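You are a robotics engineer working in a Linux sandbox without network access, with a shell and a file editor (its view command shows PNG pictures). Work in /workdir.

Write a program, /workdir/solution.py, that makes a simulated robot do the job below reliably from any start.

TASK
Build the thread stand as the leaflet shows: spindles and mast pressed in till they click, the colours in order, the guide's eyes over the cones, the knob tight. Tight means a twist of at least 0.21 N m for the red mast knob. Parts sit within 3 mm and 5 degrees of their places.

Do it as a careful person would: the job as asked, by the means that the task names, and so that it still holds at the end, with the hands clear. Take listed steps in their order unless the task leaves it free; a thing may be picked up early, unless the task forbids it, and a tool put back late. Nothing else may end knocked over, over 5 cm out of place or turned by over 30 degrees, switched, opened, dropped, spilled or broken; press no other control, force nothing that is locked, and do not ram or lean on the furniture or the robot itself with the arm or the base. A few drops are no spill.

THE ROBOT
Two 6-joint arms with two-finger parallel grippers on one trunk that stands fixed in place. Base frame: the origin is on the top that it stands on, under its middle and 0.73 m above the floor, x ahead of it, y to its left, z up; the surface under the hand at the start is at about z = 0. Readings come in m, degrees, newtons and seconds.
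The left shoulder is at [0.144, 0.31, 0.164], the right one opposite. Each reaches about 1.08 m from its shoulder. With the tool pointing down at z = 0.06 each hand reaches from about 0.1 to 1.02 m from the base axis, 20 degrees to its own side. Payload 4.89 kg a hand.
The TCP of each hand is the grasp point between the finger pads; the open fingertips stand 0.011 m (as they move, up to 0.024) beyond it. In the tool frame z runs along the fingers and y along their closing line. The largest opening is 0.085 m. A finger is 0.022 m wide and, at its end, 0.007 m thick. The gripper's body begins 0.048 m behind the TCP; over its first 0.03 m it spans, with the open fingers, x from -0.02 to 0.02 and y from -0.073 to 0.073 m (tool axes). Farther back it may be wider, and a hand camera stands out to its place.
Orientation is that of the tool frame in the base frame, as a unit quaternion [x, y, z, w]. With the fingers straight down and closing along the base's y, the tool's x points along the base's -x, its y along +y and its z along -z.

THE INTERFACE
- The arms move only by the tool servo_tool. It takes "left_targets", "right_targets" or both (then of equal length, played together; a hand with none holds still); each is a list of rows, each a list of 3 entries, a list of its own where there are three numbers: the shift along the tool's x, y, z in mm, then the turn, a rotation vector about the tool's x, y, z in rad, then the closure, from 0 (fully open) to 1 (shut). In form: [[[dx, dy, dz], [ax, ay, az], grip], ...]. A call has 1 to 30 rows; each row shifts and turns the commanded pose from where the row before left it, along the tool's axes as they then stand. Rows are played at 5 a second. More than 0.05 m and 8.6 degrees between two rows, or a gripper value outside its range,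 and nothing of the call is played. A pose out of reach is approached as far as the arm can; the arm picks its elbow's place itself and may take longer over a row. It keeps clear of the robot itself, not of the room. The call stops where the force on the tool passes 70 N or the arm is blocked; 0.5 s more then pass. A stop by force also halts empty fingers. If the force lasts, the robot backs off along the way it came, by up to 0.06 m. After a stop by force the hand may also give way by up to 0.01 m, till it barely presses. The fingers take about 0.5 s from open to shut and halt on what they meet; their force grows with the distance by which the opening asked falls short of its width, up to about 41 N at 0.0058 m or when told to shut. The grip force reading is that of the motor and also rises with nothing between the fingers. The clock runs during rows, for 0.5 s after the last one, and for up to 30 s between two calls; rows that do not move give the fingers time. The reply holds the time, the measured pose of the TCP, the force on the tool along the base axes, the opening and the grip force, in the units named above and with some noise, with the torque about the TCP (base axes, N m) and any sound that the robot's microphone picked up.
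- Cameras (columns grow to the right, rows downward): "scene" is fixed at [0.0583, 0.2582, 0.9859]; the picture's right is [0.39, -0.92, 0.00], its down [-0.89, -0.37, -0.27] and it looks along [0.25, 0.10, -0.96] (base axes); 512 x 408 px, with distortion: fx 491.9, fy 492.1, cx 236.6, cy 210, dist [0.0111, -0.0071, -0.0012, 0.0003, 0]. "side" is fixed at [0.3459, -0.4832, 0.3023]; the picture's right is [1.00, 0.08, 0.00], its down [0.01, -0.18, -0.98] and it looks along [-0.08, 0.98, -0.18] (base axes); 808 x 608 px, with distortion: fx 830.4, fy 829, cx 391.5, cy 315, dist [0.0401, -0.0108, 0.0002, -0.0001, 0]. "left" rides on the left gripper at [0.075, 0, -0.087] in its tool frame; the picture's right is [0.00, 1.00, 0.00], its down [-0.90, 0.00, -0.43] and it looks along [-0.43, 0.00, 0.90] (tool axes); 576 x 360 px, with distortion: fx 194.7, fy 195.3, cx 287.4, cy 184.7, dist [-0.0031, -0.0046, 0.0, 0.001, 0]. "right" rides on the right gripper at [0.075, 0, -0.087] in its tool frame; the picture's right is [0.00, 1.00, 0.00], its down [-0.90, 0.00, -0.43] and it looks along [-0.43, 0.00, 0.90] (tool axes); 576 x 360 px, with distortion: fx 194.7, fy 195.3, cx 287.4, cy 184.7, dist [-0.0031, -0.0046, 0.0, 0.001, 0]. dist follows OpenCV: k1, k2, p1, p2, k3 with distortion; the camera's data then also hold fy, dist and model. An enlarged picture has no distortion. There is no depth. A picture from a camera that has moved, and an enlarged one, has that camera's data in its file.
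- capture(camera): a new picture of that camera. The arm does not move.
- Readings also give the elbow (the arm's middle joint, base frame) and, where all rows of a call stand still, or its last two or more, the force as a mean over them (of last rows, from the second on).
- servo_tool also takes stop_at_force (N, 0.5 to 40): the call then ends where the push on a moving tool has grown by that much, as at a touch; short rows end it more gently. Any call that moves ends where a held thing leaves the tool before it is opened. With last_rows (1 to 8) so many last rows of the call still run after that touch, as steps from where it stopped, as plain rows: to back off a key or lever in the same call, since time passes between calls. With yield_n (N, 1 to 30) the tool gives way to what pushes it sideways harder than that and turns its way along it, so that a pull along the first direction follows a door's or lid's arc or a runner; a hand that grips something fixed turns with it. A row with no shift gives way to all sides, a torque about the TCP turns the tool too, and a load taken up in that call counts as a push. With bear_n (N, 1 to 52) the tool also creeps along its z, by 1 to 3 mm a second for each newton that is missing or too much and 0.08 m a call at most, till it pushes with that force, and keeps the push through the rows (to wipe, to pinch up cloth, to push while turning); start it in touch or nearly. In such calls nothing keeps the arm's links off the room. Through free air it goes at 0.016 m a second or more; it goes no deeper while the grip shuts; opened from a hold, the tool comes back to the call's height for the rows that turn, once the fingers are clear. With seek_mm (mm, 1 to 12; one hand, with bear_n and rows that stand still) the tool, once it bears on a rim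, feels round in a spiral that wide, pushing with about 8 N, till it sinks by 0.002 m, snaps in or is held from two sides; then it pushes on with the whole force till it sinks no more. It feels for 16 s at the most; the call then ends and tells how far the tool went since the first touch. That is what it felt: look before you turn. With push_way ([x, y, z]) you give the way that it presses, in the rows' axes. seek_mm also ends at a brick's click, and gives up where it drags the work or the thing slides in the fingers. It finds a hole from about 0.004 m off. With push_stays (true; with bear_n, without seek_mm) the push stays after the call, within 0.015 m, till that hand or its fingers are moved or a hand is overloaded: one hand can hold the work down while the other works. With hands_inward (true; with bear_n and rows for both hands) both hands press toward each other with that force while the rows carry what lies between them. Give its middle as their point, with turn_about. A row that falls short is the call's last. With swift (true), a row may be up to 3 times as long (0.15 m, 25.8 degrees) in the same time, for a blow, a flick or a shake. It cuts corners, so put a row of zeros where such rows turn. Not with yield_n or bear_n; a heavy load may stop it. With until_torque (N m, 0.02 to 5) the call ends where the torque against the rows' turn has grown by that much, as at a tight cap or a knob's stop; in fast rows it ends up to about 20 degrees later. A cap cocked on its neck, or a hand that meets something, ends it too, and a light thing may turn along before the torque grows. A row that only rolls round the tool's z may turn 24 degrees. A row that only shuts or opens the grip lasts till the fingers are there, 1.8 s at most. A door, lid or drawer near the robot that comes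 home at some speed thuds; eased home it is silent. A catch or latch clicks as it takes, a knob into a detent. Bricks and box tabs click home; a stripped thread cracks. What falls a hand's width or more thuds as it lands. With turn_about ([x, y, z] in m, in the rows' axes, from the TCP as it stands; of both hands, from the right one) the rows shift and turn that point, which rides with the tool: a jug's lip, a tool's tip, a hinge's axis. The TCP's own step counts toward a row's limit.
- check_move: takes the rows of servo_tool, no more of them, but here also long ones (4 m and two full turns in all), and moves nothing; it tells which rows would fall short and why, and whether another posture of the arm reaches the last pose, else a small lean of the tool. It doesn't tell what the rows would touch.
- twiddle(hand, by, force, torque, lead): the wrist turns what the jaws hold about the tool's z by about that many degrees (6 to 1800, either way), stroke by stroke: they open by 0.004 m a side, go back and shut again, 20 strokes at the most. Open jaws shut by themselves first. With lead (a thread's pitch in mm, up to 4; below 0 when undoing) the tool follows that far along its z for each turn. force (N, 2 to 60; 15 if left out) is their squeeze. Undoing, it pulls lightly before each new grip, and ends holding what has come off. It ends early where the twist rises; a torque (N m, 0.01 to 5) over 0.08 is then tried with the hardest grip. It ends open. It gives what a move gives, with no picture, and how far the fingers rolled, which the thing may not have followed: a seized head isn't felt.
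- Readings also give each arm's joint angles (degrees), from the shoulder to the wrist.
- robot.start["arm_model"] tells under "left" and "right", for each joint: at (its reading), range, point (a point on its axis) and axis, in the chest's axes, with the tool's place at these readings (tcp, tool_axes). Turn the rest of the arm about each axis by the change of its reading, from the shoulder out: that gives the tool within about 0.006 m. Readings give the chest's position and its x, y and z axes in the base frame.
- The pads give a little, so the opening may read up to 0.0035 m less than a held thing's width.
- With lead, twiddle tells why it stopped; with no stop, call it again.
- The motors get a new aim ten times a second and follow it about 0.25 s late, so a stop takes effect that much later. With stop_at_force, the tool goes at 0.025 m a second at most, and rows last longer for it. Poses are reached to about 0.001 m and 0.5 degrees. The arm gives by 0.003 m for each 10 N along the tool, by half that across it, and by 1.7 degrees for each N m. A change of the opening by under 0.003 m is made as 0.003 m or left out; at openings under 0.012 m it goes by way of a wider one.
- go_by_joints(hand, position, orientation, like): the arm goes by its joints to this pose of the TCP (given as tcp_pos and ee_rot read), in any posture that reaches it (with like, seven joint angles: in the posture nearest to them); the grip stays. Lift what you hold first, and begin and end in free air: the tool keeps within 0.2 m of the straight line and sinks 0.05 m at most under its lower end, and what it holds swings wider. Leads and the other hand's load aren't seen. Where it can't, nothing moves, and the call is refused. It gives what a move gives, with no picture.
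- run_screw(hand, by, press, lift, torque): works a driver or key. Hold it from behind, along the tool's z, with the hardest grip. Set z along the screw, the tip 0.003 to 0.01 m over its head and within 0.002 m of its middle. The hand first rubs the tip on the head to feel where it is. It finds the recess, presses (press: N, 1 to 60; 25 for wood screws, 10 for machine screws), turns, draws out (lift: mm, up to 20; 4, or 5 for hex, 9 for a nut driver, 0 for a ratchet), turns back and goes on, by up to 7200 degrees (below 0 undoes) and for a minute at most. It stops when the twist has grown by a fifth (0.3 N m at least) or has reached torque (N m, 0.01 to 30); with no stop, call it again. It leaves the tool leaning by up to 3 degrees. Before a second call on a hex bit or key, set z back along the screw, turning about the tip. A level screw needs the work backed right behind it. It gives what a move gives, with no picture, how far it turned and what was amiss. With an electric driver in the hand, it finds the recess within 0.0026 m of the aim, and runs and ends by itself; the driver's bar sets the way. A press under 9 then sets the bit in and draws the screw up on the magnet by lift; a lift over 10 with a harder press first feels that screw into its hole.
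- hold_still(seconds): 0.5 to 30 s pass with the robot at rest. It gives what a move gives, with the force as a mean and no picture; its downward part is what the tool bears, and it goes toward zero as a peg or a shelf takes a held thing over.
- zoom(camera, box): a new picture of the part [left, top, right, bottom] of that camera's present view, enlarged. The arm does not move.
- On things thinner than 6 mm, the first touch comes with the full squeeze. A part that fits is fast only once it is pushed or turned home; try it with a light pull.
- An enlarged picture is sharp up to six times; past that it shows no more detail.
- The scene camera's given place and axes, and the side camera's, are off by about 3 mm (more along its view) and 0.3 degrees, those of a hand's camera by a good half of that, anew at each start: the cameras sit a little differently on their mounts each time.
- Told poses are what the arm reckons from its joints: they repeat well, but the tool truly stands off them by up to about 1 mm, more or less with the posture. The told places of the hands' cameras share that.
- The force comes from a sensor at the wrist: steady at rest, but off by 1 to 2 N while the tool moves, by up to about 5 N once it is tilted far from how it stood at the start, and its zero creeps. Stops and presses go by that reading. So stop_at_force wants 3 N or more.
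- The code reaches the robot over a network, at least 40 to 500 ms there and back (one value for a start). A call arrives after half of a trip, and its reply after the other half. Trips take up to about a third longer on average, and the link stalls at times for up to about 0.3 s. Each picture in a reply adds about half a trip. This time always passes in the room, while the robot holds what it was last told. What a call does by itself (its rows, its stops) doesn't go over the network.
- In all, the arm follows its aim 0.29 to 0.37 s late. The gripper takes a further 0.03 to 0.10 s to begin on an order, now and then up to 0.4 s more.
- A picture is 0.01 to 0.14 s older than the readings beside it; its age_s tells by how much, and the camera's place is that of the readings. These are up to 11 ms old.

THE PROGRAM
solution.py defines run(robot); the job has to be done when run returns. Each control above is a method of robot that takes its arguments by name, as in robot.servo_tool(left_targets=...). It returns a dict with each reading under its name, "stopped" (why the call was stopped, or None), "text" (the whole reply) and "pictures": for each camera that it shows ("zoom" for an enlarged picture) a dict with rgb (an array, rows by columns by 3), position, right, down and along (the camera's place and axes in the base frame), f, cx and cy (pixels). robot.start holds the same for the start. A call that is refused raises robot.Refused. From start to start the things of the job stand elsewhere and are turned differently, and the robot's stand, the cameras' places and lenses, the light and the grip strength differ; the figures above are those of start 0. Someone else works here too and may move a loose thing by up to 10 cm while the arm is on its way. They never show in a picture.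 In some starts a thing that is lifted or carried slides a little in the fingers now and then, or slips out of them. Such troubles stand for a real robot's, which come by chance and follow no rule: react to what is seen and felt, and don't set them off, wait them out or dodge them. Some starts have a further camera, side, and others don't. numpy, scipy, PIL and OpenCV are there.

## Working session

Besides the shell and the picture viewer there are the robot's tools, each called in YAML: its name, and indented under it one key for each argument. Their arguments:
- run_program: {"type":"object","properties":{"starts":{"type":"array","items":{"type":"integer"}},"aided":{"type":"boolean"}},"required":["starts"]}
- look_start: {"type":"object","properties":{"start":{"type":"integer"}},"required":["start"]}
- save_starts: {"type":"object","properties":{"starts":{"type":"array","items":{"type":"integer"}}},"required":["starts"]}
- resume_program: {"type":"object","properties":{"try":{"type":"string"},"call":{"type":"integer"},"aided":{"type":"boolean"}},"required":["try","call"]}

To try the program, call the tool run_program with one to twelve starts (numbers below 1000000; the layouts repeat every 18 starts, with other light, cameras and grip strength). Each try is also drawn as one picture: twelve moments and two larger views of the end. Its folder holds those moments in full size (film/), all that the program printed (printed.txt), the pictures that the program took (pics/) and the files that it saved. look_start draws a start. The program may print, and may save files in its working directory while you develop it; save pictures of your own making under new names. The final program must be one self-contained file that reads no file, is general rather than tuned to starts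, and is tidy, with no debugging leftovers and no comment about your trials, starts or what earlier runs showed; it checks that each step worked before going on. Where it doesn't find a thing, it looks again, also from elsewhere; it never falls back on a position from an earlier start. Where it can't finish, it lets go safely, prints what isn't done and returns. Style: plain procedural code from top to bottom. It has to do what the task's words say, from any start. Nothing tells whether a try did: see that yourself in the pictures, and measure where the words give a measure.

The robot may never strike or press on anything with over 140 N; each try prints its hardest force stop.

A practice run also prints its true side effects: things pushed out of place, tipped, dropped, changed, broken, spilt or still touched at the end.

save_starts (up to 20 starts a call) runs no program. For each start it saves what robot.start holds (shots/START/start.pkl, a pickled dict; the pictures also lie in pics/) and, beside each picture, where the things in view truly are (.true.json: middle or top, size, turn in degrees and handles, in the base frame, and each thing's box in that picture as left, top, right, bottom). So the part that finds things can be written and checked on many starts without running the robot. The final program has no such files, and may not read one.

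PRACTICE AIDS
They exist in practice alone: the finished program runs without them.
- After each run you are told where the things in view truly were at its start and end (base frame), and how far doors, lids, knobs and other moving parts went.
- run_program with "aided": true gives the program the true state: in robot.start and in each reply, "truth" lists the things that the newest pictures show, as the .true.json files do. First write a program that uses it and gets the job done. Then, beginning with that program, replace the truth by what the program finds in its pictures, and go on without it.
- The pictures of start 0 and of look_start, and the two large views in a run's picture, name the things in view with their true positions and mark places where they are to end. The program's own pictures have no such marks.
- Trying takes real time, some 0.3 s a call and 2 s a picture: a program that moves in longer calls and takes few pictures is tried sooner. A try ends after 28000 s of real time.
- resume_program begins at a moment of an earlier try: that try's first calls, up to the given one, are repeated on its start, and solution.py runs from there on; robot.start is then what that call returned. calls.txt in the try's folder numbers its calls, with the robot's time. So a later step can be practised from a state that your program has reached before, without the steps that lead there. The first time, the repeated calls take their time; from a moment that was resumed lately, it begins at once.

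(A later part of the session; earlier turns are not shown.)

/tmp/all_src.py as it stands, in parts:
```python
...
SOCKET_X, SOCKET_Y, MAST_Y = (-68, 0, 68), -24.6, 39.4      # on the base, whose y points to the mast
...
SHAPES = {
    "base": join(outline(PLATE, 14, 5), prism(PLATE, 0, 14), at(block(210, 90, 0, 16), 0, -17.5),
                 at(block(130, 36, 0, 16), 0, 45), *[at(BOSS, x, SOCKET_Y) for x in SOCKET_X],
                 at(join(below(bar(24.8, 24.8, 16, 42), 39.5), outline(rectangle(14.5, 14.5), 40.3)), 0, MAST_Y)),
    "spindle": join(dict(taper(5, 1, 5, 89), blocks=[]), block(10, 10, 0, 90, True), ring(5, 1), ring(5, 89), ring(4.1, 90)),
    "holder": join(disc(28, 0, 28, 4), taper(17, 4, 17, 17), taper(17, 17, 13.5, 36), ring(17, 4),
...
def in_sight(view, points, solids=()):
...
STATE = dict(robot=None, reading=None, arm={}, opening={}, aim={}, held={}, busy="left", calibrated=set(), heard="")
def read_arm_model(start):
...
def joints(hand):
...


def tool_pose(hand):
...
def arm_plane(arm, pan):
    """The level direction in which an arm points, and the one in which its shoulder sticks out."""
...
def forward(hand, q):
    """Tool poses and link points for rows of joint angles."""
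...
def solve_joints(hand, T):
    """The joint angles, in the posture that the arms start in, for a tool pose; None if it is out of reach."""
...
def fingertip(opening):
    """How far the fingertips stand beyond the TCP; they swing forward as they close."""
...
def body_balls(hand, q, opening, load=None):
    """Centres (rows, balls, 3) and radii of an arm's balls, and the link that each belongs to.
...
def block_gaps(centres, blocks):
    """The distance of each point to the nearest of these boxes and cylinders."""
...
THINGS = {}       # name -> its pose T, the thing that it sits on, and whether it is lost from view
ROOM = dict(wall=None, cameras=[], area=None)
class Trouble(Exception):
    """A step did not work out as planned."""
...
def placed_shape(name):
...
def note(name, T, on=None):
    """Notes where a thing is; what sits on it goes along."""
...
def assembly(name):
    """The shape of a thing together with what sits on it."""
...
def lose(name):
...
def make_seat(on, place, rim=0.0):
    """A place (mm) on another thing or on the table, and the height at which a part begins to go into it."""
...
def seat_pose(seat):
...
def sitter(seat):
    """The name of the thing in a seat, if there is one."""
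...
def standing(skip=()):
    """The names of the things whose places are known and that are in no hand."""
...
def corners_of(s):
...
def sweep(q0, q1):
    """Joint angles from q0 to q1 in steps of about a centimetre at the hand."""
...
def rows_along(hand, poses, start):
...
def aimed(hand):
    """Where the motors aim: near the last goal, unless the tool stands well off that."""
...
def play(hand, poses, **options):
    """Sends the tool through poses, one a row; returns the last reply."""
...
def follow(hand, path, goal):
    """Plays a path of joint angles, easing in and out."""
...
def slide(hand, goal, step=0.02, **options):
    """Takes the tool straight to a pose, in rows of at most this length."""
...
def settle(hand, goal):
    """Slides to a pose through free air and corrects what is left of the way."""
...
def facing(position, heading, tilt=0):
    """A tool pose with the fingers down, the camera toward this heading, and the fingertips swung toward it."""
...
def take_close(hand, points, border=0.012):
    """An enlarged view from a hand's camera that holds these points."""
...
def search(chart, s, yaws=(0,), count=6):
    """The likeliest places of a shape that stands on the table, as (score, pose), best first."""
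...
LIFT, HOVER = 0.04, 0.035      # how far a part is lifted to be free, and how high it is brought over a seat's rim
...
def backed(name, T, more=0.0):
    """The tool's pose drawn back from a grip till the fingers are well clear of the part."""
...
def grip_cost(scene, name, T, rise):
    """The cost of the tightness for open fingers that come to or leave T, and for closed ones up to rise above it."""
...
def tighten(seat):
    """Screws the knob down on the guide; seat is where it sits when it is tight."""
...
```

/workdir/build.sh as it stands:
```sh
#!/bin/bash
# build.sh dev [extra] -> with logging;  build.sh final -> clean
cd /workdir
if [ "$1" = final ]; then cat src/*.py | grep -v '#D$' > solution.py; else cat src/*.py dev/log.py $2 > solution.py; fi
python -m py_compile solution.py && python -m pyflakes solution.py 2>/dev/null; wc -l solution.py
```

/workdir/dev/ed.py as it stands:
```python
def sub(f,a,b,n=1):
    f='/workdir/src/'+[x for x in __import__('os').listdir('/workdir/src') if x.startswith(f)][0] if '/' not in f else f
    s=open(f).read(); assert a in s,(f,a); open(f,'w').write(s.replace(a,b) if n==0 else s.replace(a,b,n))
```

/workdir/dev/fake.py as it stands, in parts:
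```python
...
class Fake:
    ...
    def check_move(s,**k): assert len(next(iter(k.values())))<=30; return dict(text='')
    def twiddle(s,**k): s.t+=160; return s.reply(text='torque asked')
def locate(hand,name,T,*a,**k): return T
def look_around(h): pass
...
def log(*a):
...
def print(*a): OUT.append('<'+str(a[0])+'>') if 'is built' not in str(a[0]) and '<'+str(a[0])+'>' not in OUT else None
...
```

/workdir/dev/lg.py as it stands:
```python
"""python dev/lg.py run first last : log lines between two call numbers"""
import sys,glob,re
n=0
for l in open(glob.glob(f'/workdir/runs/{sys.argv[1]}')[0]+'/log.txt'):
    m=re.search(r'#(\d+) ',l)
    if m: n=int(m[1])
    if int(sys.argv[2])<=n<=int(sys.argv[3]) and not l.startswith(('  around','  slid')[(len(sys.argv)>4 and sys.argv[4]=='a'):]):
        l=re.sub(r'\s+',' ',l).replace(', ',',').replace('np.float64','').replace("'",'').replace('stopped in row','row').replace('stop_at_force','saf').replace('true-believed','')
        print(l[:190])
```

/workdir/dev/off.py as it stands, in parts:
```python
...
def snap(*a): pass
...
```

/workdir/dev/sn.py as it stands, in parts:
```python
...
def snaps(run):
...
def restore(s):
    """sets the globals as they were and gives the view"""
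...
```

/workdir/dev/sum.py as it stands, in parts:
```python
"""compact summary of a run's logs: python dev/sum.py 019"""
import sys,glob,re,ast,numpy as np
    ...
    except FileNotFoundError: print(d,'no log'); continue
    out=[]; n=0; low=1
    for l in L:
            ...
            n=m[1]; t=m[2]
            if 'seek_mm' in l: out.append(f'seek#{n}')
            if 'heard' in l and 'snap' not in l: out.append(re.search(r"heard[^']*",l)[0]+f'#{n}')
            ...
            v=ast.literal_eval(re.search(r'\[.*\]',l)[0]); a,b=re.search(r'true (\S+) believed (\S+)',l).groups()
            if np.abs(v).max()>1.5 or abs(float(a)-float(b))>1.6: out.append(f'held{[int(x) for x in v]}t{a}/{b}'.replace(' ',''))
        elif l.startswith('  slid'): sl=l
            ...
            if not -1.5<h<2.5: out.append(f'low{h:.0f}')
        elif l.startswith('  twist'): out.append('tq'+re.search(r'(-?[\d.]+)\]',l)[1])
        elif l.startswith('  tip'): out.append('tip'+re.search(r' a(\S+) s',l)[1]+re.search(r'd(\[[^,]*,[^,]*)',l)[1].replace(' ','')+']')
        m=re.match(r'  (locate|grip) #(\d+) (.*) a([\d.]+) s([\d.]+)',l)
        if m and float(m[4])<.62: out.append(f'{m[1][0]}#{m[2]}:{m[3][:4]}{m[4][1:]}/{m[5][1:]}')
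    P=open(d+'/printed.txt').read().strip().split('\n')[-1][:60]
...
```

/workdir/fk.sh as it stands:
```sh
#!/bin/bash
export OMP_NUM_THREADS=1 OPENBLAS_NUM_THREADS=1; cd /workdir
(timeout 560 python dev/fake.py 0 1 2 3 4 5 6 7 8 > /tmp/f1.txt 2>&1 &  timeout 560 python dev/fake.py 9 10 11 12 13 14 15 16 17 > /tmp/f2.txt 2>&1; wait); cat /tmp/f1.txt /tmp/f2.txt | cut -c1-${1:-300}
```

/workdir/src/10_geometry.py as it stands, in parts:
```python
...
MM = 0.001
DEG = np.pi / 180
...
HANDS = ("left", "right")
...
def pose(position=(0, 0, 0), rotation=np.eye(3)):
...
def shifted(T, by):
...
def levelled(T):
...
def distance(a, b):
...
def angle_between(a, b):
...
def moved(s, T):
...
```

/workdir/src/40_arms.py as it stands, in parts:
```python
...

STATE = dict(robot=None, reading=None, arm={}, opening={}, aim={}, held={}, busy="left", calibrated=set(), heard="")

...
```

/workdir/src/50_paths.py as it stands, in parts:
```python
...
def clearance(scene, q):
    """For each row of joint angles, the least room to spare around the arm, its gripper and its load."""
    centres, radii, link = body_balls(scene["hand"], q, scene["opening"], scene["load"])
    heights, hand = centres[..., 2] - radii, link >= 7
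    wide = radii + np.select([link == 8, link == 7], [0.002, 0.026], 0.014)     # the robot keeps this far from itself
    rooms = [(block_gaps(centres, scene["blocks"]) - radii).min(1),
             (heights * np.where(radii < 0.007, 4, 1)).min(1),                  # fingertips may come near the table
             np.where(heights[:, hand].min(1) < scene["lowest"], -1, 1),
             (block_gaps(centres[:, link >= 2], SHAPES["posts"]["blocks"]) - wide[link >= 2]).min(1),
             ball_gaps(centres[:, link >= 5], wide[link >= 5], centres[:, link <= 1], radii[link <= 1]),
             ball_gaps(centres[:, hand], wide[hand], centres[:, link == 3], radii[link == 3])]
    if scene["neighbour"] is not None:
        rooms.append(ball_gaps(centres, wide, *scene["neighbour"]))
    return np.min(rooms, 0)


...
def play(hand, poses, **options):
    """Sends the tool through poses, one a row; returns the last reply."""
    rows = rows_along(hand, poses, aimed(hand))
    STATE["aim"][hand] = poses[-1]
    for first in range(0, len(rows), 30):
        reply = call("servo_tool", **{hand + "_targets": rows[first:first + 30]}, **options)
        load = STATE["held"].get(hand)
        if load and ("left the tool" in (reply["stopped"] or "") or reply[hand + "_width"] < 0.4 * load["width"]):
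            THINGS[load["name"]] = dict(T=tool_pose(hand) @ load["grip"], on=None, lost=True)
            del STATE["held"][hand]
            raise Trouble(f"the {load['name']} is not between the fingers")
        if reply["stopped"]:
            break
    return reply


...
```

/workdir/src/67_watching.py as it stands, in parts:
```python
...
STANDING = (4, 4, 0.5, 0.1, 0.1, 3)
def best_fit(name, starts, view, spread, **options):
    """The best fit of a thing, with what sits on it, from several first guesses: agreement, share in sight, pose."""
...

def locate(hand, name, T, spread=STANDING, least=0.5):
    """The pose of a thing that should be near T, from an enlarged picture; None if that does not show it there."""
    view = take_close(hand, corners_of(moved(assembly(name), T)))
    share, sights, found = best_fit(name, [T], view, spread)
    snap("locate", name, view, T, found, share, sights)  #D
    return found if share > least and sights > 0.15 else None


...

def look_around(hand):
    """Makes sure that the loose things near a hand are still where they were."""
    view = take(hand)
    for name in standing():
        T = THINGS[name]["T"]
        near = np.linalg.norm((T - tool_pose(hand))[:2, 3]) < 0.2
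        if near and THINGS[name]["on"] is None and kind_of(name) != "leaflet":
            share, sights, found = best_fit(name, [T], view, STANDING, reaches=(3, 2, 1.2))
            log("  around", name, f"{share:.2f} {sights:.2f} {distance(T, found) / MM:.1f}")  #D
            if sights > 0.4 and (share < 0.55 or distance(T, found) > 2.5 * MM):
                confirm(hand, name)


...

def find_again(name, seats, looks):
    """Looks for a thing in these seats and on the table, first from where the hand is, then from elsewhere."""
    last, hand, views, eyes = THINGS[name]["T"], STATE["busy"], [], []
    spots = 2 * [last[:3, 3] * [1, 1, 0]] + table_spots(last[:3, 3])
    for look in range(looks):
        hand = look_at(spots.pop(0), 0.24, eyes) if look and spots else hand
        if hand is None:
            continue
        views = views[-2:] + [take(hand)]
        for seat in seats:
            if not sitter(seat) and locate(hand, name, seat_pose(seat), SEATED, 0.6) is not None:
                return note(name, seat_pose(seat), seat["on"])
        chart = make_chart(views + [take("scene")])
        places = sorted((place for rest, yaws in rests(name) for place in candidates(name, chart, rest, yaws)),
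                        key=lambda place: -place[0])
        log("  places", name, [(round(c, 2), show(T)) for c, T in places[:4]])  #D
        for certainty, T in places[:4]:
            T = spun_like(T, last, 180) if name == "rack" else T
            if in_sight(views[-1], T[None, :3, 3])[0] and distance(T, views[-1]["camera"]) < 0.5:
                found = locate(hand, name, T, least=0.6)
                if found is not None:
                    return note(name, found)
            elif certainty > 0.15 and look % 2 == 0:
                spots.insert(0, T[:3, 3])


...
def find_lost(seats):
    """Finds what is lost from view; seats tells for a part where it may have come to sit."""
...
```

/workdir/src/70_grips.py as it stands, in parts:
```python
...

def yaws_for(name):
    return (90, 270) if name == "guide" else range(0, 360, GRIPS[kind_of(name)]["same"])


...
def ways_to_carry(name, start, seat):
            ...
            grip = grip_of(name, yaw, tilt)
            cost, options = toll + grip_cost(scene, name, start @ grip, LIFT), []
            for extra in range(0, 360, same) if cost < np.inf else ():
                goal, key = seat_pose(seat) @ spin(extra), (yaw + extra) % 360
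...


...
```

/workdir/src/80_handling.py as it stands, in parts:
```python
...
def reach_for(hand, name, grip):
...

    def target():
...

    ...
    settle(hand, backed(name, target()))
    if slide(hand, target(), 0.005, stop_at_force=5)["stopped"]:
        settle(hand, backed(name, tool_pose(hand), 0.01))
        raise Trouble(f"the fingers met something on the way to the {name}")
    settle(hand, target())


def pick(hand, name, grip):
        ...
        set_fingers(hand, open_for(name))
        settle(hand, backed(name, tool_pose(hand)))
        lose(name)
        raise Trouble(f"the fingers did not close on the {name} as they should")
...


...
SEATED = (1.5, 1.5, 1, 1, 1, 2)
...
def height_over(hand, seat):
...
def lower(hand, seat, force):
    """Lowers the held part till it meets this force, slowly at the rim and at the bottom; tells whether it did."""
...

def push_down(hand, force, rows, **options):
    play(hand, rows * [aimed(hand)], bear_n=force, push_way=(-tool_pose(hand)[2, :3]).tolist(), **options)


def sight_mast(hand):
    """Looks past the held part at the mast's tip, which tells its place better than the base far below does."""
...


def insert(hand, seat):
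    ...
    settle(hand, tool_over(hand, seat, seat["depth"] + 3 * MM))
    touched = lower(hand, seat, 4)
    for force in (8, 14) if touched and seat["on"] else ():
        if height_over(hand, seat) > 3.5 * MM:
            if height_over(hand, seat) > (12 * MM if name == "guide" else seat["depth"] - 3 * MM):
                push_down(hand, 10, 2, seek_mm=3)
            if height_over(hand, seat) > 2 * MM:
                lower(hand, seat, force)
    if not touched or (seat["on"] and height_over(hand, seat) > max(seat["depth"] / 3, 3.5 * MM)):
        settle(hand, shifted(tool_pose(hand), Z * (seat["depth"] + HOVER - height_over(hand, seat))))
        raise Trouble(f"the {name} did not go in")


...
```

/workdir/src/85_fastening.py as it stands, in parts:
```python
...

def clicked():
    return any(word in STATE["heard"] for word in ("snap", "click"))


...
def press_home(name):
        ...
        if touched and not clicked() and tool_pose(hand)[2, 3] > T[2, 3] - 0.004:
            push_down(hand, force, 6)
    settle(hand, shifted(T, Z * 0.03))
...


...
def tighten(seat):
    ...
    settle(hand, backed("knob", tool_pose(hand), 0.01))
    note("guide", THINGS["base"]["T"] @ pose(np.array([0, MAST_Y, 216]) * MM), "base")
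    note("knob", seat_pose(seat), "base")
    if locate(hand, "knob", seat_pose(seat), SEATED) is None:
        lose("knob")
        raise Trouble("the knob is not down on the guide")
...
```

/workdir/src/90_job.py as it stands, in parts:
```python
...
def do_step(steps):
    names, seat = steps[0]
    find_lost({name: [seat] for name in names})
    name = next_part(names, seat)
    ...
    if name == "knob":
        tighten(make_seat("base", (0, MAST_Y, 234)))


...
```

```bash
cd /workdir && grep -h seek_mm runs/019*/log.txt runs/018*/log.txt | sed 's/  */ /g; s/the [a-z]* tool went since the first touch://; s/stopped in row . ([a-z]* hand)://; s/.bear_n.: 10, .seek_mm.//' | cut -c1-200; python dev/lg.py 019_start8 338 352; cat > /tmp/q.py <<'EOF'
exec(open('/workdir/dev/sn.py').read())
S=snaps('019_start4'); s=[s for s in S if s['n']==336][0]; restore(s)
T=tool_pose('right'); T[:3,3]=(.2038,.2989,.039); q=solve_joints('right',T); print(np.round(q/DEG))
c,r,l=body_balls('right',q,.048)
for i in (2,3,4,5): print(i,np.round(c[0][l==i][[0,-1]]*1e3).tolist())
for n in standing(): 
    g=block_gaps(c[0],placed_shape(n)['blocks'])-r
    if g.min()<.03: print(n,round(g.min()*1e3,1),l[g.argmin()])
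g=block_gaps(c[0][l>=2],SHAPES['robot']['blocks'])-r[l>=2]; print('robot',g.min(),l[l>=2][g.argmin()]); print(ROOM['cameras'])
c2,r2,l2=body_balls('left',joints('left'),.085); d=np.linalg.norm(c[0][:,None]-c2[0][None],axis=2)-r[:,None]-r2; i,j=np.unravel_index(d.argmin(),d.shape); print('left',d.min(),l[i],l2[j])
EOF
python /tmp/q.py; ls runs/019_start4/film
```

```text
 #47 t109 l n2 {: 3} [223.8, 128.9, 100.5] F [1.0, -0.1, 1.4] w9.9 [' [-0.0003, 0.0005, -0.0009]', 'heard: snap', ' it sank and bears again, or is held from two sides']
 #152 t260 l n2 {: 3} [231.7, 200.7, 67.5] F [-0.1, -2.0, -0.3] w33.2 [' [-0.0001, 0.0008, -0.0002]', ' it sank and bears again, or is held from two sides']
 #178 t303 l n2 {: 3} [230.9, 272.7, 66.7] F [-4.5, -1.9, 11.5] w32.8 
 #330 t538 r n2 {: 3} [286.8, 198.6, 245.0] F [0.4, 1.8, 0.8] w24.8 [' [-0.0003, -0.0015, 0.0]', ' it sank and bears again, or is held from two sides']
 #127 t198 r n2 {: 3} [277.7, 175.0, 63.2] F [0.1, 0.4, 1.1] w34.0 [' [-0.0004, -0.0009, -0.0001]', ' it sank and bears again, or is held from two sides']
 #274 t392 r n2 {: 3} [339.2, 241.0, 213.9] F [0.2, -1.2, 6.2] w14.0 [' [-0.0019, 0.0015, -0.0015]']
 #374 t513 r n2 {: 3} [261.3, 246.2, 268.6] F [-1.5, -1.6, 0.8] w28.8 [' [-0.0012, -0.0032, -0.0036]', ' it sank and bears again, or is held from two sides']
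 #46 t113 l n2 {: 3} [298.1, 259.5, 101.2] F [-0.7, -0.2, 1.1] w9.5 [' [-0.0026, -0.0026, 0.0]', ' it sank and bears again, or is held from two sides']
 #178 t306 l n2 {: 3} [179.6, 288.4, 94.6] F [4.2, 5.6, 3.5] w33.7 
 #333 t561 r n2 {: 3} [221.1, 207.4, 243.4] F [11.8, -3.5, 9.2] w24.8 [' [-0.0037, -0.0073, -0.0001]']
 #339 t488 r n2 {: 3} [226.4, 272.1, 244.1] F [-0.7, 2.8, 0.5] w24.8 [' [-0.0012, 0.0001, 0.0]', ' it sank and bears again, or is held from two sides']
 #389 t556 r n2 {: 3} [226.3, 272.8, 268.5] F [1.8, 1.2, 1.3] w28.8 [' [-0.0007, 0.0001, -0.0034]', ' it sank and bears again, or is held from two sides']
 #342 t582 l n2 {: 3} [370.2, 334.2, 268.3] F [4.5, 0.6, -0.5] w28.8 [' [0.0055, -0.0014, -0.003]', ' it sank and bears again, or is held from two sides']
 #335 t478 r n2 {: 4} [257.0, 372.1, 244.1] F [0.7, 1.5, -0.7] w24.7 [' [-0.0016, 0.0024, 0.0]', ' it sank and bears again, or is held from two sides']
 #349 t499 r n2 {: 4} [256.3, 375.2, 243.9] F [0.8, 3.6, -0.4] w24.7 [' [-0.0014, 0.0022, 0.0001]', ' it sank and bears again, or is held from two sides']
 #386 t547 r n2 {: 4} [256.1, 370.7, 245.0] F [0.3, -1.1, 2.0] w24.7 [' [-0.0009, -0.0008, -0.0161]', ' it sank and bears again, or is held from two sides']
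 #400 t563 r n2 {: 4} [255.9, 370.8, 245.2] F [-0.5, -1.7, 1.7] w24.7 [' [-0.0009, -0.0006, -0.0162]', ' it sank and bears again, or is held from two sides']
 #414 t578 r n2 {: 4} [255.9, 370.7, 245.1] F [0.0, -1.6, 2.0] w24.7 [' [-0.0003, -0.0009, -0.0158]', ' it sank and bears again, or is held from two sides']
 #428 t594 r n2 {: 4} [255.3, 371.3, 244.9] F [0.2, -2.0, 1.6] w24.7 [' [-0.001, -0.0006, -0.016]', ' it sank and bears again, or is held from two sides']
 #442 t609 r n2 {: 4} [256.2, 371.0, 245.1] F [0.2, -1.4, 1.9] w24.7 [' [-0.0005, -0.0008, -0.0161]', ' it sank and bears again, or is held from two sides']
 #338 t566 l n2 [364.9,335.4,276.4] F [-0.3,-0.3,-0.7] w30.4 
 grip #339 knob a0.80 s0.87 (364.8,335.2,248.9) y-31.9 l0.3 d[-0.1,-0.2,0.1,0.5,0.5,0.0] 
 HELD knob  [0.0,1.0,-1.0] tilt true 1 believed 0.3 
 TRUE red mast knob [0.364,0.337,0.255] -53.0 1 
 #340 t568 l n1 [364.5,336.3,273.4] F [-0.4,0.1,-0.4] w30.4 
 #341 t570 l n6 {saf: 4} [364.4,335.8,271.6] F [0.1,-0.6,-0.7] w30.4 [row 4 (left hand): FORCE] 
 lowered to 5.3 
 TRUE thread stand base [0.334,0.337,0.021] -94.0 0 
 TRUE black cone holder [0.31,0.338,0.052] -152.0 0 
 TRUE pink thread cone [0.315,0.407,0.092] -106.0 0 
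 TRUE black cone holder [0.304,0.271,0.052] 173.0 0 
 TRUE cream thread cone [0.31,0.339,0.092] 1.0 0 
 TRUE black cone holder [0.315,0.407,0.052] 91.0 0 
 TRUE teal thread cone [0.304,0.272,0.092] -154.0 0 
 TRUE white thread guide [0.342,0.336,0.224] -94.0 3 
 TRUE steel spindle [0.314,0.406,0.061] -170.0 0 
 TRUE steel spindle [0.309,0.339,0.061] -169.0 0 
 TRUE steel spindle [0.304,0.271,0.061] -169.0 0 
 TRUE square mast [0.372,0.334,0.131] 176.0 0 
 TRUE red mast knob [0.372,0.334,0.25] -61.0 0 
 #342 t582 l n2 {bear_n: 10,seek_mm: 3} [370.2,334.2,268.3] F [4.5,0.6,-0.5] w28.8 [the left tool went since the first touch: [0.0055,-0.0014,-0.003],row 2 (left hand): it sank and bears aga
 TRUE red mast knob [0.373,0.333,0.247] -162.0 0 
 #343 t651 l n0 {by: 1800,force: 15,torque: 0.28,lead: 1.0} [372.6,333.3,265.4] F [0.1,-0.2,-0.6] w43.9 [fingers rolled: 1180.0,strokes: 7] 
 TRUE red mast knob [0.373,0.333,0.244] 19.0 0 
 #344 t716 l n0 {by: 1800,force: 15,torque: 0.28,lead: 1.0} [373.0,333.4,263.3] F [-0.2,-0.1,-0.6] w43.9 [fingers rolled: 900.0,strokes: 6] 
 #345 t740 l n0 {by: 1800,force: 15,torque: 0.28,lead: 1.0} [373.1,333.3,263.2] F [0.0,0.1,-0.1] w43.9 [fingers rolled: 79.0,strokes: 3,stopped: the twist at the wrist rose to the torque ask
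 #346 t742 l n1 [373.1,333.3,263.3] F [-0.2,0.5,0.2] w28.8 
 #347 t743 l n30 {until_torque: 0.3} [373.2,333.3,263.3] F [-0.2,-0.5,-0.7] w28.8 [row 3 (left hand): the torque grew by the amount asked] 
 #348 t744 l n1 [373.2,333.3,263.3] F [0.1,0.1,-0.8] w48.0 
 twist -0.01 [0.07,0.02,-0.34] row 3 (left hand): the torque grew by the amount asked; the commanded pose is now the measured one 
 #349 t746 l n1 [373.2,333.3,263.3] F [0.0,-0.4,-0.7] w48.0 
 #350 t747 l n3 [373.3,333.2,310.9] F [-0.1,0.3,-0.9] w48.0 
 locate #351 knob a0.49 s1.00 (366.9,337.4,233.2) y-106.3 l0.6 d[2.8,1.5,0.4,-0.2,0.6,-14.5] 
!! trouble the knob is not down on the guide 
[ 68.  42.  79. 121.  90.  74.]
2 [[147.0, -149.0, 481.0], [22.0, -99.0, 481.0]]
3 [[159.0, -154.0, 481.0], [284.0, 159.0, 281.0]]
4 [[302.0, 152.0, 281.0], [167.0, 206.0, 281.0]]
5 [[159.0, 188.0, 281.0], [204.0, 299.0, 281.0]]
base 25.7 7
guide 12.1 3
pink cone 1.6 7
cream cone 8.9 7
knob 4.6 7
spindle 1 29.2 7
robot 0.04460098106551118 7
[array([ 0.0199, -0.0311,  0.9942]), array([ 0.1804, -0.6228,  0.4085])]
left 0.05500660248136209 7 0
00_0s.png
01_24s.png
02_67s.png
03_92s.png
04_119s.png
05_149s.png
06_180s.png
07_222s.png
08_282s.png
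09_357s.png
10_442s.png
11_525s.png
```

```bash
cd /workdir && cat > /tmp/e3.py <<'EOF'
exec(open('dev/ed.py').read())
# arm margins
sub('40', '''busy="left", calibrated=set(), heard="")''', '''busy="left", calibrated=set(), heard="",
             berth=0.022, mishaps=[])''')
sub('50', '''    rooms = [(block_gaps(centres, scene["blocks"]) - radii).min(1),''', '''    berth = np.where((link >= 3) & (link <= 5), STATE["berth"], 0)              # extra room for the forearm and wrist
    rooms = [(block_gaps(centres, scene["blocks"]) - radii - berth).min(1),''')
sub('50', '''        if reply["stopped"]:
            break
    return reply
''', '''        if "leant on" in reply["text"] and not leaning:
            STATE["berth"] += 0.01
            reply = dict(reply, stopped="the arm touched something")
        if reply["stopped"]:
            break
    return reply
''')
sub('50', '''    STATE["aim"][hand] = poses[-1]
''', '''    STATE["aim"][hand], leaning = poses[-1], "leant on" in STATE["reading"].get("text", "")
''')
# confirm
s = open('src/67_watching.py').read()
a, b = s.index('def locate'), s.index('def look_around')
s = s[:a] + '''def sighting(hand, name, T, spread):
    """Fits a thing that should be near T to an enlarged picture: agreement, share in sight, pose."""
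    view = take_close(hand, corners_of(moved(assembly(name), T)))
    share, sights, found = best_fit(name, [T], view, spread)
    snap("locate", name, view, T, found, share, sights)  #D
    return share, sights, found


def locate(hand, name, T, spread=STANDING, least=0.5):
    """The pose of a thing that should be near T; None if a close look does not show it there."""
    share, sights, found = sighting(hand, name, T, spread)
    return found if share > least and sights > 0.15 else None


def confirm(hand, name):
    """Makes sure of a thing's pose, as far as it is in sight, before the hand works on it."""
    T = THINGS[name]["T"]
    share, sights, found = sighting(hand, name, levelled(T) if name in ("base", "rack") else T, STANDING)
    if sights > 0.1 and share < 0.5:
        lose(name)
        raise Trouble(f"the {name} is not where it was")
    if sights > 0.1:
        note(name, found, THINGS[name]["on"])


''' + s[b:]
open('src/67_watching.py','w').write(s)
sub('67', '''        for seat in seats:
            if not sitter(seat) and locate(hand, name, seat_pose(seat), SEATED, 0.6) is not None:
                return note(name, seat_pose(seat), seat["on"])
''', '''        for seat in seats:
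            if not sitter(seat) and near_sight(views[-1], seat_pose(seat)):
                confirm(hand, seat["on"])
                if locate(hand, name, seat_pose(seat), SEATED, 0.7) is not None:
                    return note(name, seat_pose(seat), seat["on"])
''')
sub('67', '''            if in_sight(views[-1], T[None, :3, 3])[0] and distance(T, views[-1]["camera"]) < 0.5:''', '''            if near_sight(views[-1], T):''')
sub('67', '''def find_again(''', '''def near_sight(view, T):
    return in_sight(view, T[None, :3, 3])[0] and distance(T, view["camera"]) < 0.5


def find_again(''')
# own spiral
s = open('src/80_handling.py').read()
a, b = s.index('def push_down'), s.index('def sight_mast')
s = s[:a] + '''def push_down(hand, force, shifts):
    """Presses straight down with a steady force while the tool goes through these shifts."""
    play(hand, [shifted(aimed(hand), shift) for shift in shifts], bear_n=force, push_way=(-tool_pose(hand)[2, :3]).tolist())


def force_on(hand):
    return np.array(STATE["reading"][hand + "_ft_force"])


def feel_for_hole(hand, seat):
    """Rubs the held part round in a small spiral, pressing lightly, till it sinks or is held from the side."""
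    first, rest, out = height_over(hand, seat), force_on(hand), np.sqrt(np.linspace(0, 1, 61))
    spiral = 2.6 * MM * out[:, None] * np.stack([np.cos(8 * np.pi * out), np.sin(8 * np.pi * out), 0 * out], 1)
    for steps in np.diff(spiral, axis=0).reshape(-1, 2, 3):
        push_down(hand, 4, np.cumsum(steps, 0))
        if height_over(hand, seat) < first - 2 * MM or np.linalg.norm((force_on(hand) - rest)[:2]) > 7:
            break
    log("  felt to", round(height_over(hand, seat) / MM, 1))  #D


''' + s[b:]
open('src/80_handling.py','w').write(s)
sub('80', '''    touched = lower(hand, seat, 4)
    for force in (8, 14) if touched and seat["on"] else ():
        if height_over(hand, seat) > 3.5 * MM:
            if height_over(hand, seat) > (12 * MM if name == "guide" else seat["depth"] - 3 * MM):
                push_down(hand, 10, 2, seek_mm=3)
            if height_over(hand, seat) > 2 * MM:
                lower(hand, seat, force)
    if not touched or (seat["on"] and height_over(hand, seat) > max(seat["depth"] / 3, 3.5 * MM)):
''', '''    touched, entered = lower(hand, seat, 4), max(seat["depth"] / 3, 3 * MM)
    for force in (8, 14) if touched and seat["on"] else ():
        if height_over(hand, seat) > entered:
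            feel_for_hole(hand, seat)
        if height_over(hand, seat) > 3.5 * MM:
            lower(hand, seat, force)
    if not touched or (seat["on"] and height_over(hand, seat) > entered):
''')
sub('85', '''push_down(hand, force, 6)''', '''push_down(hand, force, np.zeros((6, 3)))''')
sub('85', '''    note("guide", THINGS["base"]["T"] @ pose(np.array([0, MAST_Y, 216]) * MM), "base")
    note("knob", seat_pose(seat), "base")
''', '''    note("knob", seat_pose(seat), "base")
    confirm(hand, "base")
''')
sub('90', '''    find_lost({name: [seat] for name in names})''', '''    find_lost({name: [seat, KNOB_TIGHT] if name == "knob" else [seat] for name in names})''')
sub('90', '''tighten(make_seat("base", (0, MAST_Y, 234)))''', '''tighten(KNOB_TIGHT)''')
sub('85', '''def clicked():''', '''KNOB_TIGHT = make_seat("base", (0, MAST_Y, 234))


def clicked():''')
# retries choose another way
sub('80', '''    if slide(hand, target(), 0.005, stop_at_force=5)["stopped"]:
        settle''', '''    if slide(hand, target(), 0.005, stop_at_force=5)["stopped"]:
        STATE["mishaps"].append((name, hand, target()))
        settle''')
sub('80', '''        settle(hand, backed(name, tool_pose(hand)))
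        lose(name)''', '''        STATE["mishaps"].append((name, hand, tool_pose(hand)))
        settle(hand, backed(name, tool_pose(hand)))
        lose(name)''')
sub('70', '''            cost, options = toll + grip_cost(scene, name, start @ grip, LIFT), []
''', '''            cost, options = toll + grip_cost(scene, name, start @ grip, LIFT) + bad_luck(name, hand, start @ grip), []
''')
sub('70', '''def yaws_for''', '''def bad_luck(name, hand, T):
    """The cost of a grip for being like those that did not work on this part."""
    return sum(1 + 4 * (angle_between(T, tried) < 40 * DEG) for what, which, tried in STATE["mishaps"]
               if (what, which) == (name, hand) and distance(T, tried) < 0.04)


def yaws_for''')
sub('dev/fake.py', '''def locate(hand,name,T,*a,**k): return T''', '''def sighting(hand,name,T,*a,**k): return 1,1,T''')
sub('dev/sum.py', '''        elif l.startswith('  twist')''', '''        elif l.startswith('  felt'): out.append(f'felt{float(l.split()[-1]):.0f}x{nb}'); nb=0
        elif l.startswith('  twist')''')
sub('dev/sum.py', '''            if 'seek_mm' in l: out.append(f'seek#{n}')''', '''            if "'bear_n': 4}" in l: nb+=1
            if 'leant on' in l: out.append(f'LEANT#{n}')''')
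sub('dev/sum.py', '''out=[]; n=0;''', '''out=[]; nb=0; n=0;''')
sub('dev/sum.py', '''np.abs(v).max()>1.5 or abs(float(a)-float(b))>1.6''', '''np.abs(v).max()>2.5 or abs(float(a)-float(b))>2''')
sub('dev/sum.py', '''{m[4][1:]}/{m[5][1:]}''', '''{m[4][1:]}/{m[5][:3]}''')
sub('dev/sum.py', '''elif l.startswith('  tip'):''', '''elif l.startswith('  tip') and float(re.search(r' a(\\S+) s',l)[1])<.7:''')
EOF
sed -i "s#sub('dev/#sub('./dev/#" /tmp/e3.py; python /tmp/e3.py && ./build.sh dev && ./fk.sh
```

```text
2012 solution.py
0 |sp L15|sp L15|sp L30|ho R0|ho R0|ho R0|te R0|cr R0|pi R0|ma R30|gu R0|kn <there is no way to move the knob> !|kn !|kn !|kn !|kn !|kn !|kn ! <Not done: knob> sim 334 cpu 77
1 |sp L15|sp R0|sp R0|ho R0|ho R0|ho R0|te R0|cr R0|pi R0|ma R15|gu R15|kn R15 R0 sim 542 cpu 28
2 |sp R15|sp R0|sp R15|ho R0|ho R0|ho R15|te R0|cr R0|pi R0|ma R15|gu R0|kn L30 R0 sim 532 cpu 27
3 |sp L15|sp L0|sp L0|ho L0|ho L0|ho L0|pi L0|te L15|cr L0|ma L0|gu L0|kn L15 R0 sim 535 cpu 25
4 |sp L15|sp L0|sp L0|ho L0|ho L0|ho L30|te R0|cr R0|pi R0|ma R30|gu R0|kn R30 R0 sim 541 cpu 36
5 |sp L15|sp L0|sp L15|ho L0|ho L0 NOIK NOIK|ho L15|pi L0|cr L0|te L15|ma L15|gu L0|kn L30 R0 sim 548 cpu 27
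6 |sp L15|sp L0|sp R0|ho R0|ho R0|ho R0|pi R0|cr R0|te R0|ma R30 R30|gu R0|kn R0 sim 539 cpu 38
7 |sp L15|sp L0|sp L15|ho L0|ho L0|ho L30|te R15|cr R0|pi R0|ma R30|gu R0|kn R15 R0 sim 550 cpu 34
8 |sp L15|sp L0|sp L15|ho L0|ho L30|ho R15|te R0|cr R0|pi R15|ma L0|gu L0|kn L30 R0 sim 566 cpu 24
9 |sp R15|sp R0|sp R0|ho R0|ho R30|ho R0|te R0|cr R0|pi R0|ma R30|gu R30|kn R15 R0 sim 517 cpu 21
10 R15|sp R15|sp R15|sp R15|ho R0|ho R0|ho R0|te R0|cr R0|pi R0|ma R30|gu R0|kn R0 sim 523 cpu 21
11 |sp L15|sp L0|sp L15|ho L0|ho L30|ho L30|te L0|cr L0|pi L0|ma L15|gu L15|kn L45 R0 sim 533 cpu 27
12 |sp L15|sp L15|sp L30|ho L0|ho L0|ho L15|te L15|cr L0|pi L0|ma L0|gu L15|kn L15 R0 sim 523 cpu 22
13 |sp L0|sp L15|sp L30|ho R0|ho R0|ho R0|te R0|cr R0|pi R0|ma R30|gu R0|kn R15 R0 sim 545 cpu 29
14 |sp L15|sp L15|sp L30|ho L30|ho L15|ho L30|te L0|cr L15|pi L30|ma L15|gu L0|kn <there is no way to move the knob> !|kn !|kn !|kn !|kn !|kn !|kn ! <Not done: knob> sim 302 cpu 38
```

```bash
cd /workdir
cat > dev/x10.py <<'EOF'

def run(robot):
    STATE.update(robot=robot, reading=robot.start, opening={hand: 0.085 for hand in HANDS})
    read_arm_model(robot.start); ROOM['wall']=0.7
    def go(h,T):
        slide(h,T,0.03); settle(h,T)
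    STATE['opening']['right']=0
    R=tool_pose('right'); go('right',pose((0.42,-0.1,0.45),R[:3,:3])); go('right',facing((0.33,-0.5,0.64),np.pi))
    q=np.array([62,44,46,90,90,0])*DEG
    T,links=forward('left',q); T=T[0]
    L=tool_pose('left'); go('left',pose((0.4,0.3,0.35),L[:3,:3])); go('left',pose((0.42,0,0.33),L[:3,:3])); 
    q0=joints('left'); qa=solve_joints('left',shifted(T,Z*.1)); follow('left',sweep(q0,qa),shifted(T,Z*.1)); go('left',T)
    log(np.round(joints('left')/DEG,1))
    arm=STATE['arm']['left']; ahead,out=arm_plane(arm,joints('left')[0]); W=forward('left',joints('left'))[1][3][1][0]-arm['fore_offset']*out
    log(W,ahead,out,arm['fore_offset'],arm['wrist_offset'],arm['wrist'],arm['tool'])
    res={}
    for f in (-200,-120,-70,-35,0,25,50,70,90,110,140,165):
        row=[]
        for o in (-110,-85,-60,-30,0,35,70,100,133,165,195):
            if f<-70 and o>70 or f>110 and o<70: row.append('   .'); continue
            p=W+(f*ahead+o*out)*MM
            A=facing(p+Z*(.145+fingertip(0)),np.pi)
            poses=[pose((*tool_pose('right')[:2,3],A[2,3]),A[:3,:3]),A]+[shifted(A,-Z*.005*(i+1)) for i in range(28)]
            t=robot.check_move(right_targets=rows_along('right',poses,tool_pose('right')))['text']
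            if (f,o)==(0,0): log(t[:900])
            import re
            m=re.search(r'rows? (\d+)',t) if 'fall short' in t else None
            row.append(f'{145-5*(int(m[1])-2):4d}' if m else '   -'); res[f,o]=t
        log(f'{f:5d}',*row)
    pickle.dump(res,open('res.pkl','wb'))
EOF
./build.sh dev dev/x10.py
```

```text
2042 solution.py
```

run_program:
  starts: [0]

```text
start 0: the program ran to its end; ended at 43 s after 121 calls; force stops 0; side effects: none; picture: runs/020_start0/film.png
truly, at the start (base frame, m): thread stand base middle [0.248, 0.332, 0.021], turned -16.0 degrees; black cone holder middle [0.188, 0.146, 0.018], turned 24.0 degrees; pink thread cone middle [0.484, 0.092, 0.054], turned 87.0 degrees; black cone holder middle [0.305, 0.145, 0.018], turned -95.0 degrees; cream thread cone middle [0.19, 0.036, 0.054], turned 170.0 degrees; black cone holder middle [0.432, 0.248, 0.018], turned -164.0 degrees; teal thread cone middle [0.399, 0.076, 0.054], turned 32.0 degrees; white thread guide middle [0.438, 0.407, 0.009], turned 86.0 degrees; steel spindle middle [0.181, 0.52, 0.055], turned -88.0 degrees; steel spindle middle [0.231, 0.522, 0.055], turned -88.0 degrees; steel spindle middle [0.281, 0.523, 0.055], turned -88.0 degrees; square mast middle [0.334, 0.525, 0.124], turned -88.0 degrees; red mast knob middle [0.291, 0.634, 0.01], turned -128.0 degrees; red drum middle [0.425, -0.05, 0.026], turned -90.0 degrees; spindle block middle [0.256, 0.522, 0.017], turned -88.0 degrees; blue tape roll middle [0.29, -0.05, 0.024], turned -90.0 degrees
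truly, at the end (base frame, m): thread stand base middle [0.248, 0.332, 0.021], turned -16.0 degrees; black cone holder middle [0.188, 0.146, 0.018], turned 24.0 degrees; pink thread cone middle [0.484, 0.092, 0.054], turned 87.0 degrees; black cone holder middle [0.305, 0.145, 0.018], turned -95.0 degrees; cream thread cone middle [0.19, 0.036, 0.054], turned 170.0 degrees; black cone holder middle [0.432, 0.248, 0.018], turned -164.0 degrees; teal thread cone middle [0.399, 0.076, 0.054], turned 32.0 degrees; white thread guide middle [0.438, 0.407, 0.009], turned 86.0 degrees; steel spindle middle [0.181, 0.52, 0.055], turned -88.0 degrees; steel spindle middle [0.231, 0.522, 0.055], turned -88.0 degrees; steel spindle middle [0.281, 0.523, 0.055], turned -88.0 degrees; square mast middle [0.334, 0.525, 0.124], turned -88.0 degrees; red mast knob middle [0.291, 0.634, 0.01], turned -128.0 degrees; guide sleeve middle [0.34, -0.405, 0.037], turned -90.0 degrees; rubber roller middle [0.27, -0.405, 0.037], turned -90.0 degrees; peg board middle [0.305, -0.405, 0.014], turned -90.0 degrees
```

```bash
cd /workdir && grep -v "^    #" runs/020*/log.txt | cut -c1-700
```

```text
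[61.9 44.1 45.8 89.9 89.8 -0.4]
[ 0.38382676 -0.18656092  0.4698959 ] [ 0.47101188 -0.88212687  0.        ] [-0.88212687 -0.47101188  0.        ] 0.0070117000000000105 0.13398980000000002 0.10004466000000001 0.24169156999999997
 -200  145  145  145   30   35   35    -    .    .    .    .
 -120  145  145    -   30   35   35    -    .    .    .    .
  -70  145    -   40   55   55   50    -    -   20    -    -
  -35  145    -   35   55   55   55   25   30   35   30    -
right hand would fall short: row 20, 21, 22, 23, 24, 25, 26, 27, 28, 29, 30 (row 20: the arm would meet the other arm; short by 0.007 m and 0.0 degrees; no clear posture reaches the last pose from here)
    0  145    -   25   50   55   55   35   35   35   30    -
   25  145    -   15   50   55   50   30   30   35   30    -
   50  145    -    -   40   50   40    5   25   45   30    -
   70  145    -    -   15   30   20    -   50   55   55    -
   90  145    -    -    -    -    -    -   55   55   55    -
  110  145  145    -    -    -    -    -   55   55   55    -
  140    .    .    .    .    .    .    -   20   50   30    -
  165    .    .    .    .    .    .    -    -    -    -    -
```

```bash
cd /workdir && python - <<'EOF'
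s=open('dev/x10.py').read()
s=s.replace("go('right',facing((0.33,-0.5,0.64),np.pi))","go('right',facing((0.3,-0.05,0.42),np.pi))")
s=s.replace("q=np.array([62,44,46,90,90,0])*DEG","q=np.array([-10,55,25,30,90,0])*DEG")
s=s.replace("go('left',pose((0.4,0.3,0.35),L[:3,:3])); go('left',pose((0.42,0,0.33),L[:3,:3])); ","go('left',pose((0.5,0.45,0.4),L[:3,:3]))")
s=s.replace("qa=solve_joints('left',shifted(T,Z*.1)); follow('left',sweep(q0,qa),shifted(T,Z*.1)); go('left',T)","follow('left',sweep(q0,q),T)")
s=s.replace("    res={}\n","    res={}; W=arm['foot']; log(W)\n")
s=s.replace("(-200,-120,-70,-35,0,25,50,70,90,110,140,165)","(-110,-90,-70,-50,-25,0,30,60,120)").replace("(-110,-85,-60,-30,0,35,70,100,133,165,195)","(0,40,80,110,138,165,190,210,230,250,270)")
s=s.replace("if f<-70 and o>70 or f>110 and o<70: row.append('   .'); continue","pass").replace(".145+",".185+").replace("145-5*","185-7*").replace(".005*(i+1)",".007*(i+1)")
s=s.replace("if (f,o)==(0,0): log(t[:900])","pass").replace("A=facing(p+Z*(.185+fingertip(0)),np.pi)","A=facing(p+Z*(.185+fingertip(0)),np.pi*1.05)")
s=s.replace("{185-7*(int(m[1])-2):4d}'","{185-7*(int(m[1])-2):4d}'+('' if 'other arm' in t else '?')")
open('dev/x11.py','w').write(s)
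EOF
./build.sh dev dev/x11.py
```

```text
2042 solution.py
```

run_program:
  starts: [0]
  aided: true

```text
start 0: the program crashed; ended at 12 s after 6 calls; force stops 0; side effects: none; picture: runs/021_start0/film.png
truly, at the start (base frame, m): thread stand base middle [0.248, 0.332, 0.021], turned -16.0 degrees; black cone holder middle [0.188, 0.146, 0.018], turned 24.0 degrees; pink thread cone middle [0.484, 0.092, 0.054], turned 87.0 degrees; black cone holder middle [0.305, 0.145, 0.018], turned -95.0 degrees; cream thread cone middle [0.19, 0.036, 0.054], turned 170.0 degrees; black cone holder middle [0.432, 0.248, 0.018], turned -164.0 degrees; teal thread cone middle [0.399, 0.076, 0.054], turned 32.0 degrees; white thread guide middle [0.438, 0.407, 0.009], turned 86.0 degrees; steel spindle middle [0.181, 0.52, 0.055], turned -88.0 degrees; steel spindle middle [0.231, 0.522, 0.055], turned -88.0 degrees; steel spindle middle [0.281, 0.523, 0.055], turned -88.0 degrees; square mast middle [0.334, 0.525, 0.124], turned -88.0 degrees; red mast knob middle [0.291, 0.634, 0.01], turned -128.0 degrees; red drum middle [0.425, -0.05, 0.026], turned -90.0 degrees; spindle block middle [0.256, 0.522, 0.017], turned -88.0 degrees; blue tape roll middle [0.29, -0.05, 0.024], turned -90.0 degrees
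truly, at the end (base frame, m): thread stand base middle [0.248, 0.332, 0.021], turned -16.0 degrees; black cone holder middle [0.188, 0.146, 0.018], turned 24.0 degrees; pink thread cone middle [0.484, 0.092, 0.054], turned 87.0 degrees; black cone holder middle [0.305, 0.145, 0.018], turned -95.0 degrees; cream thread cone middle [0.19, 0.036, 0.054], turned 170.0 degrees; black cone holder middle [0.432, 0.248, 0.018], turned -164.0 degrees; teal thread cone middle [0.399, 0.076, 0.054], turned 32.0 degrees; white thread guide middle [0.438, 0.407, 0.009], turned 86.0 degrees; steel spindle middle [0.181, 0.52, 0.055], turned -88.0 degrees; steel spindle middle [0.231, 0.522, 0.055], turned -88.0 degrees; steel spindle middle [0.281, 0.523, 0.055], turned -88.0 degrees; square mast middle [0.334, 0.525, 0.124], turned -88.0 degrees; red mast knob middle [0.291, 0.634, 0.01], turned -128.0 degrees; thread stand leaflet middle [0.629, 0.35, 0.133], turned -90.0 degrees; blue tape roll middle [0.29, -0.05, 0.024], turned -90.0 degrees; red drum middle [0.425, -0.05, 0.026], turned -90.0 degrees
Traceback (most recent call last):
  File "solution.py", line 2024, in run
    q0=joints('left'); follow('left',sweep(q0,q),T)
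                       ~~~~~~^^^^^^^^^^^^^^^^^^^^^^
  File "solution.py", line 940, in follow
    raise Trouble(f"the {hand} arm did not get through ({reply['stopped']})")
<run_path>.Trouble: the left arm did not get through (the arm touched something)
```

```bash
cd /workdir && grep -v "^    " runs/021*/log.txt | cut -c1-200;  grep "^    [0-9 ]" runs/021*/log.txt | grep -v TRUE | cut -c1-100
```

```text
(no output)
```

```bash
cd /workdir && sed -i 's/q=np.array(\[-10,55,25,30,90,0\])/q=np.array([-5,45,22,67,90,0])/' dev/x11.py && ./build.sh dev dev/x11.py
```

```text
2042 solution.py
```

run_program:
  starts: [0]
  aided: true

```text
start 0: the program crashed; ended at 13 s after 7 calls; force stops 1, the hardest at 100 N; side effects: none; picture: runs/022_start0/film.png
truly, at the start (base frame, m): thread stand base middle [0.248, 0.332, 0.021], turned -16.0 degrees; black cone holder middle [0.188, 0.146, 0.018], turned 24.0 degrees; pink thread cone middle [0.484, 0.092, 0.054], turned 87.0 degrees; black cone holder middle [0.305, 0.145, 0.018], turned -95.0 degrees; cream thread cone middle [0.19, 0.036, 0.054], turned 170.0 degrees; black cone holder middle [0.432, 0.248, 0.018], turned -164.0 degrees; teal thread cone middle [0.399, 0.076, 0.054], turned 32.0 degrees; white thread guide middle [0.438, 0.407, 0.009], turned 86.0 degrees; steel spindle middle [0.181, 0.52, 0.055], turned -88.0 degrees; steel spindle middle [0.231, 0.522, 0.055], turned -88.0 degrees; steel spindle middle [0.281, 0.523, 0.055], turned -88.0 degrees; square mast middle [0.334, 0.525, 0.124], turned -88.0 degrees; red mast knob middle [0.291, 0.634, 0.01], turned -128.0 degrees; red drum middle [0.425, -0.05, 0.026], turned -90.0 degrees; spindle block middle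 [0.256, 0.522, 0.017], turned -88.0 degrees; blue tape roll middle [0.29, -0.05, 0.024], turned -90.0 degrees
truly, at the end (base frame, m): thread stand base middle [0.248, 0.332, 0.021], turned -16.0 degrees; black cone holder middle [0.188, 0.146, 0.018], turned 24.0 degrees; pink thread cone middle [0.484, 0.092, 0.054], turned 87.0 degrees; black cone holder middle [0.305, 0.145, 0.018], turned -95.0 degrees; cream thread cone middle [0.19, 0.036, 0.054], turned 170.0 degrees; black cone holder middle [0.432, 0.248, 0.018], turned -164.0 degrees; teal thread cone middle [0.399, 0.076, 0.054], turned 32.0 degrees; white thread guide middle [0.438, 0.407, 0.009], turned 86.0 degrees; steel spindle middle [0.181, 0.52, 0.055], turned -88.0 degrees; steel spindle middle [0.231, 0.522, 0.055], turned -88.0 degrees; steel spindle middle [0.281, 0.523, 0.055], turned -88.0 degrees; square mast middle [0.334, 0.525, 0.124], turned -88.0 degrees; red mast knob middle [0.291, 0.634, 0.01], turned -128.0 degrees; thread stand leaflet middle [0.629, 0.35, 0.133], turned -90.0 degrees; blue tape roll middle [0.29, -0.05, 0.024], turned -90.0 degrees; red drum middle [0.425, -0.05, 0.026], turned -90.0 degrees
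Traceback (most recent call last):
  File "solution.py", line 2024, in run
    q0=joints('left'); follow('left',sweep(q0,q),T)
                       ~~~~~~^^^^^^^^^^^^^^^^^^^^^^
  File "solution.py", line 940, in follow
    raise Trouble(f"the {hand} arm did not get through ({reply['stopped']})")
<run_path>.Trouble: the left arm did not get through (stopped in row 9 (left hand): the force on the tool passed its limit at 100 N (the readings are from after the stop); the commanded pose is now the measured one)
```

```bash
cd /workdir && grep -v -e TRUE -e "#" runs/022*/log.txt | cut -c1-120
```

```text
(no output)
```

```bash
cd /workdir && grep "#" runs/022*/log.txt | tail -2 | cut -c1-260; grep "#" runs/021*/log.txt | tail -1 | cut -c1-260; python - <<'EOF'
from PIL import Image
f=Image.open('/workdir/runs/022_start0/film.png'); w,h=f.size
f.crop((0,int(h*0.4),w,h)).save('/workdir/v/b.png')
EOF
```

```text
    #6 t10 l n1  [500.6, 449.5, 400.1] F [-0.2, 0.4, -0.5] w85.2 
    #7 t13 l n13  [696.2, 425.5, 432.9] F [-2.2, 0.8, 1.3] w85.2 ['stops so far: 1, the hardest at 100 N', 'stopped in row 9 (left hand): the force on the tool passed its limit at 100 N (the readings are from after the']
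    #6 t12 l n10  [592.4, 437.2, 365.3] F [-0.6, 0.2, -0.7] w85.2 ['the left wrist leant on something, up to 81 N', 'hardest press of base, trunk or arm so far: 81 N', 'stops so far: 1', 'stopped in row 7 (left hand): the arm was blocked (hand on something out
```

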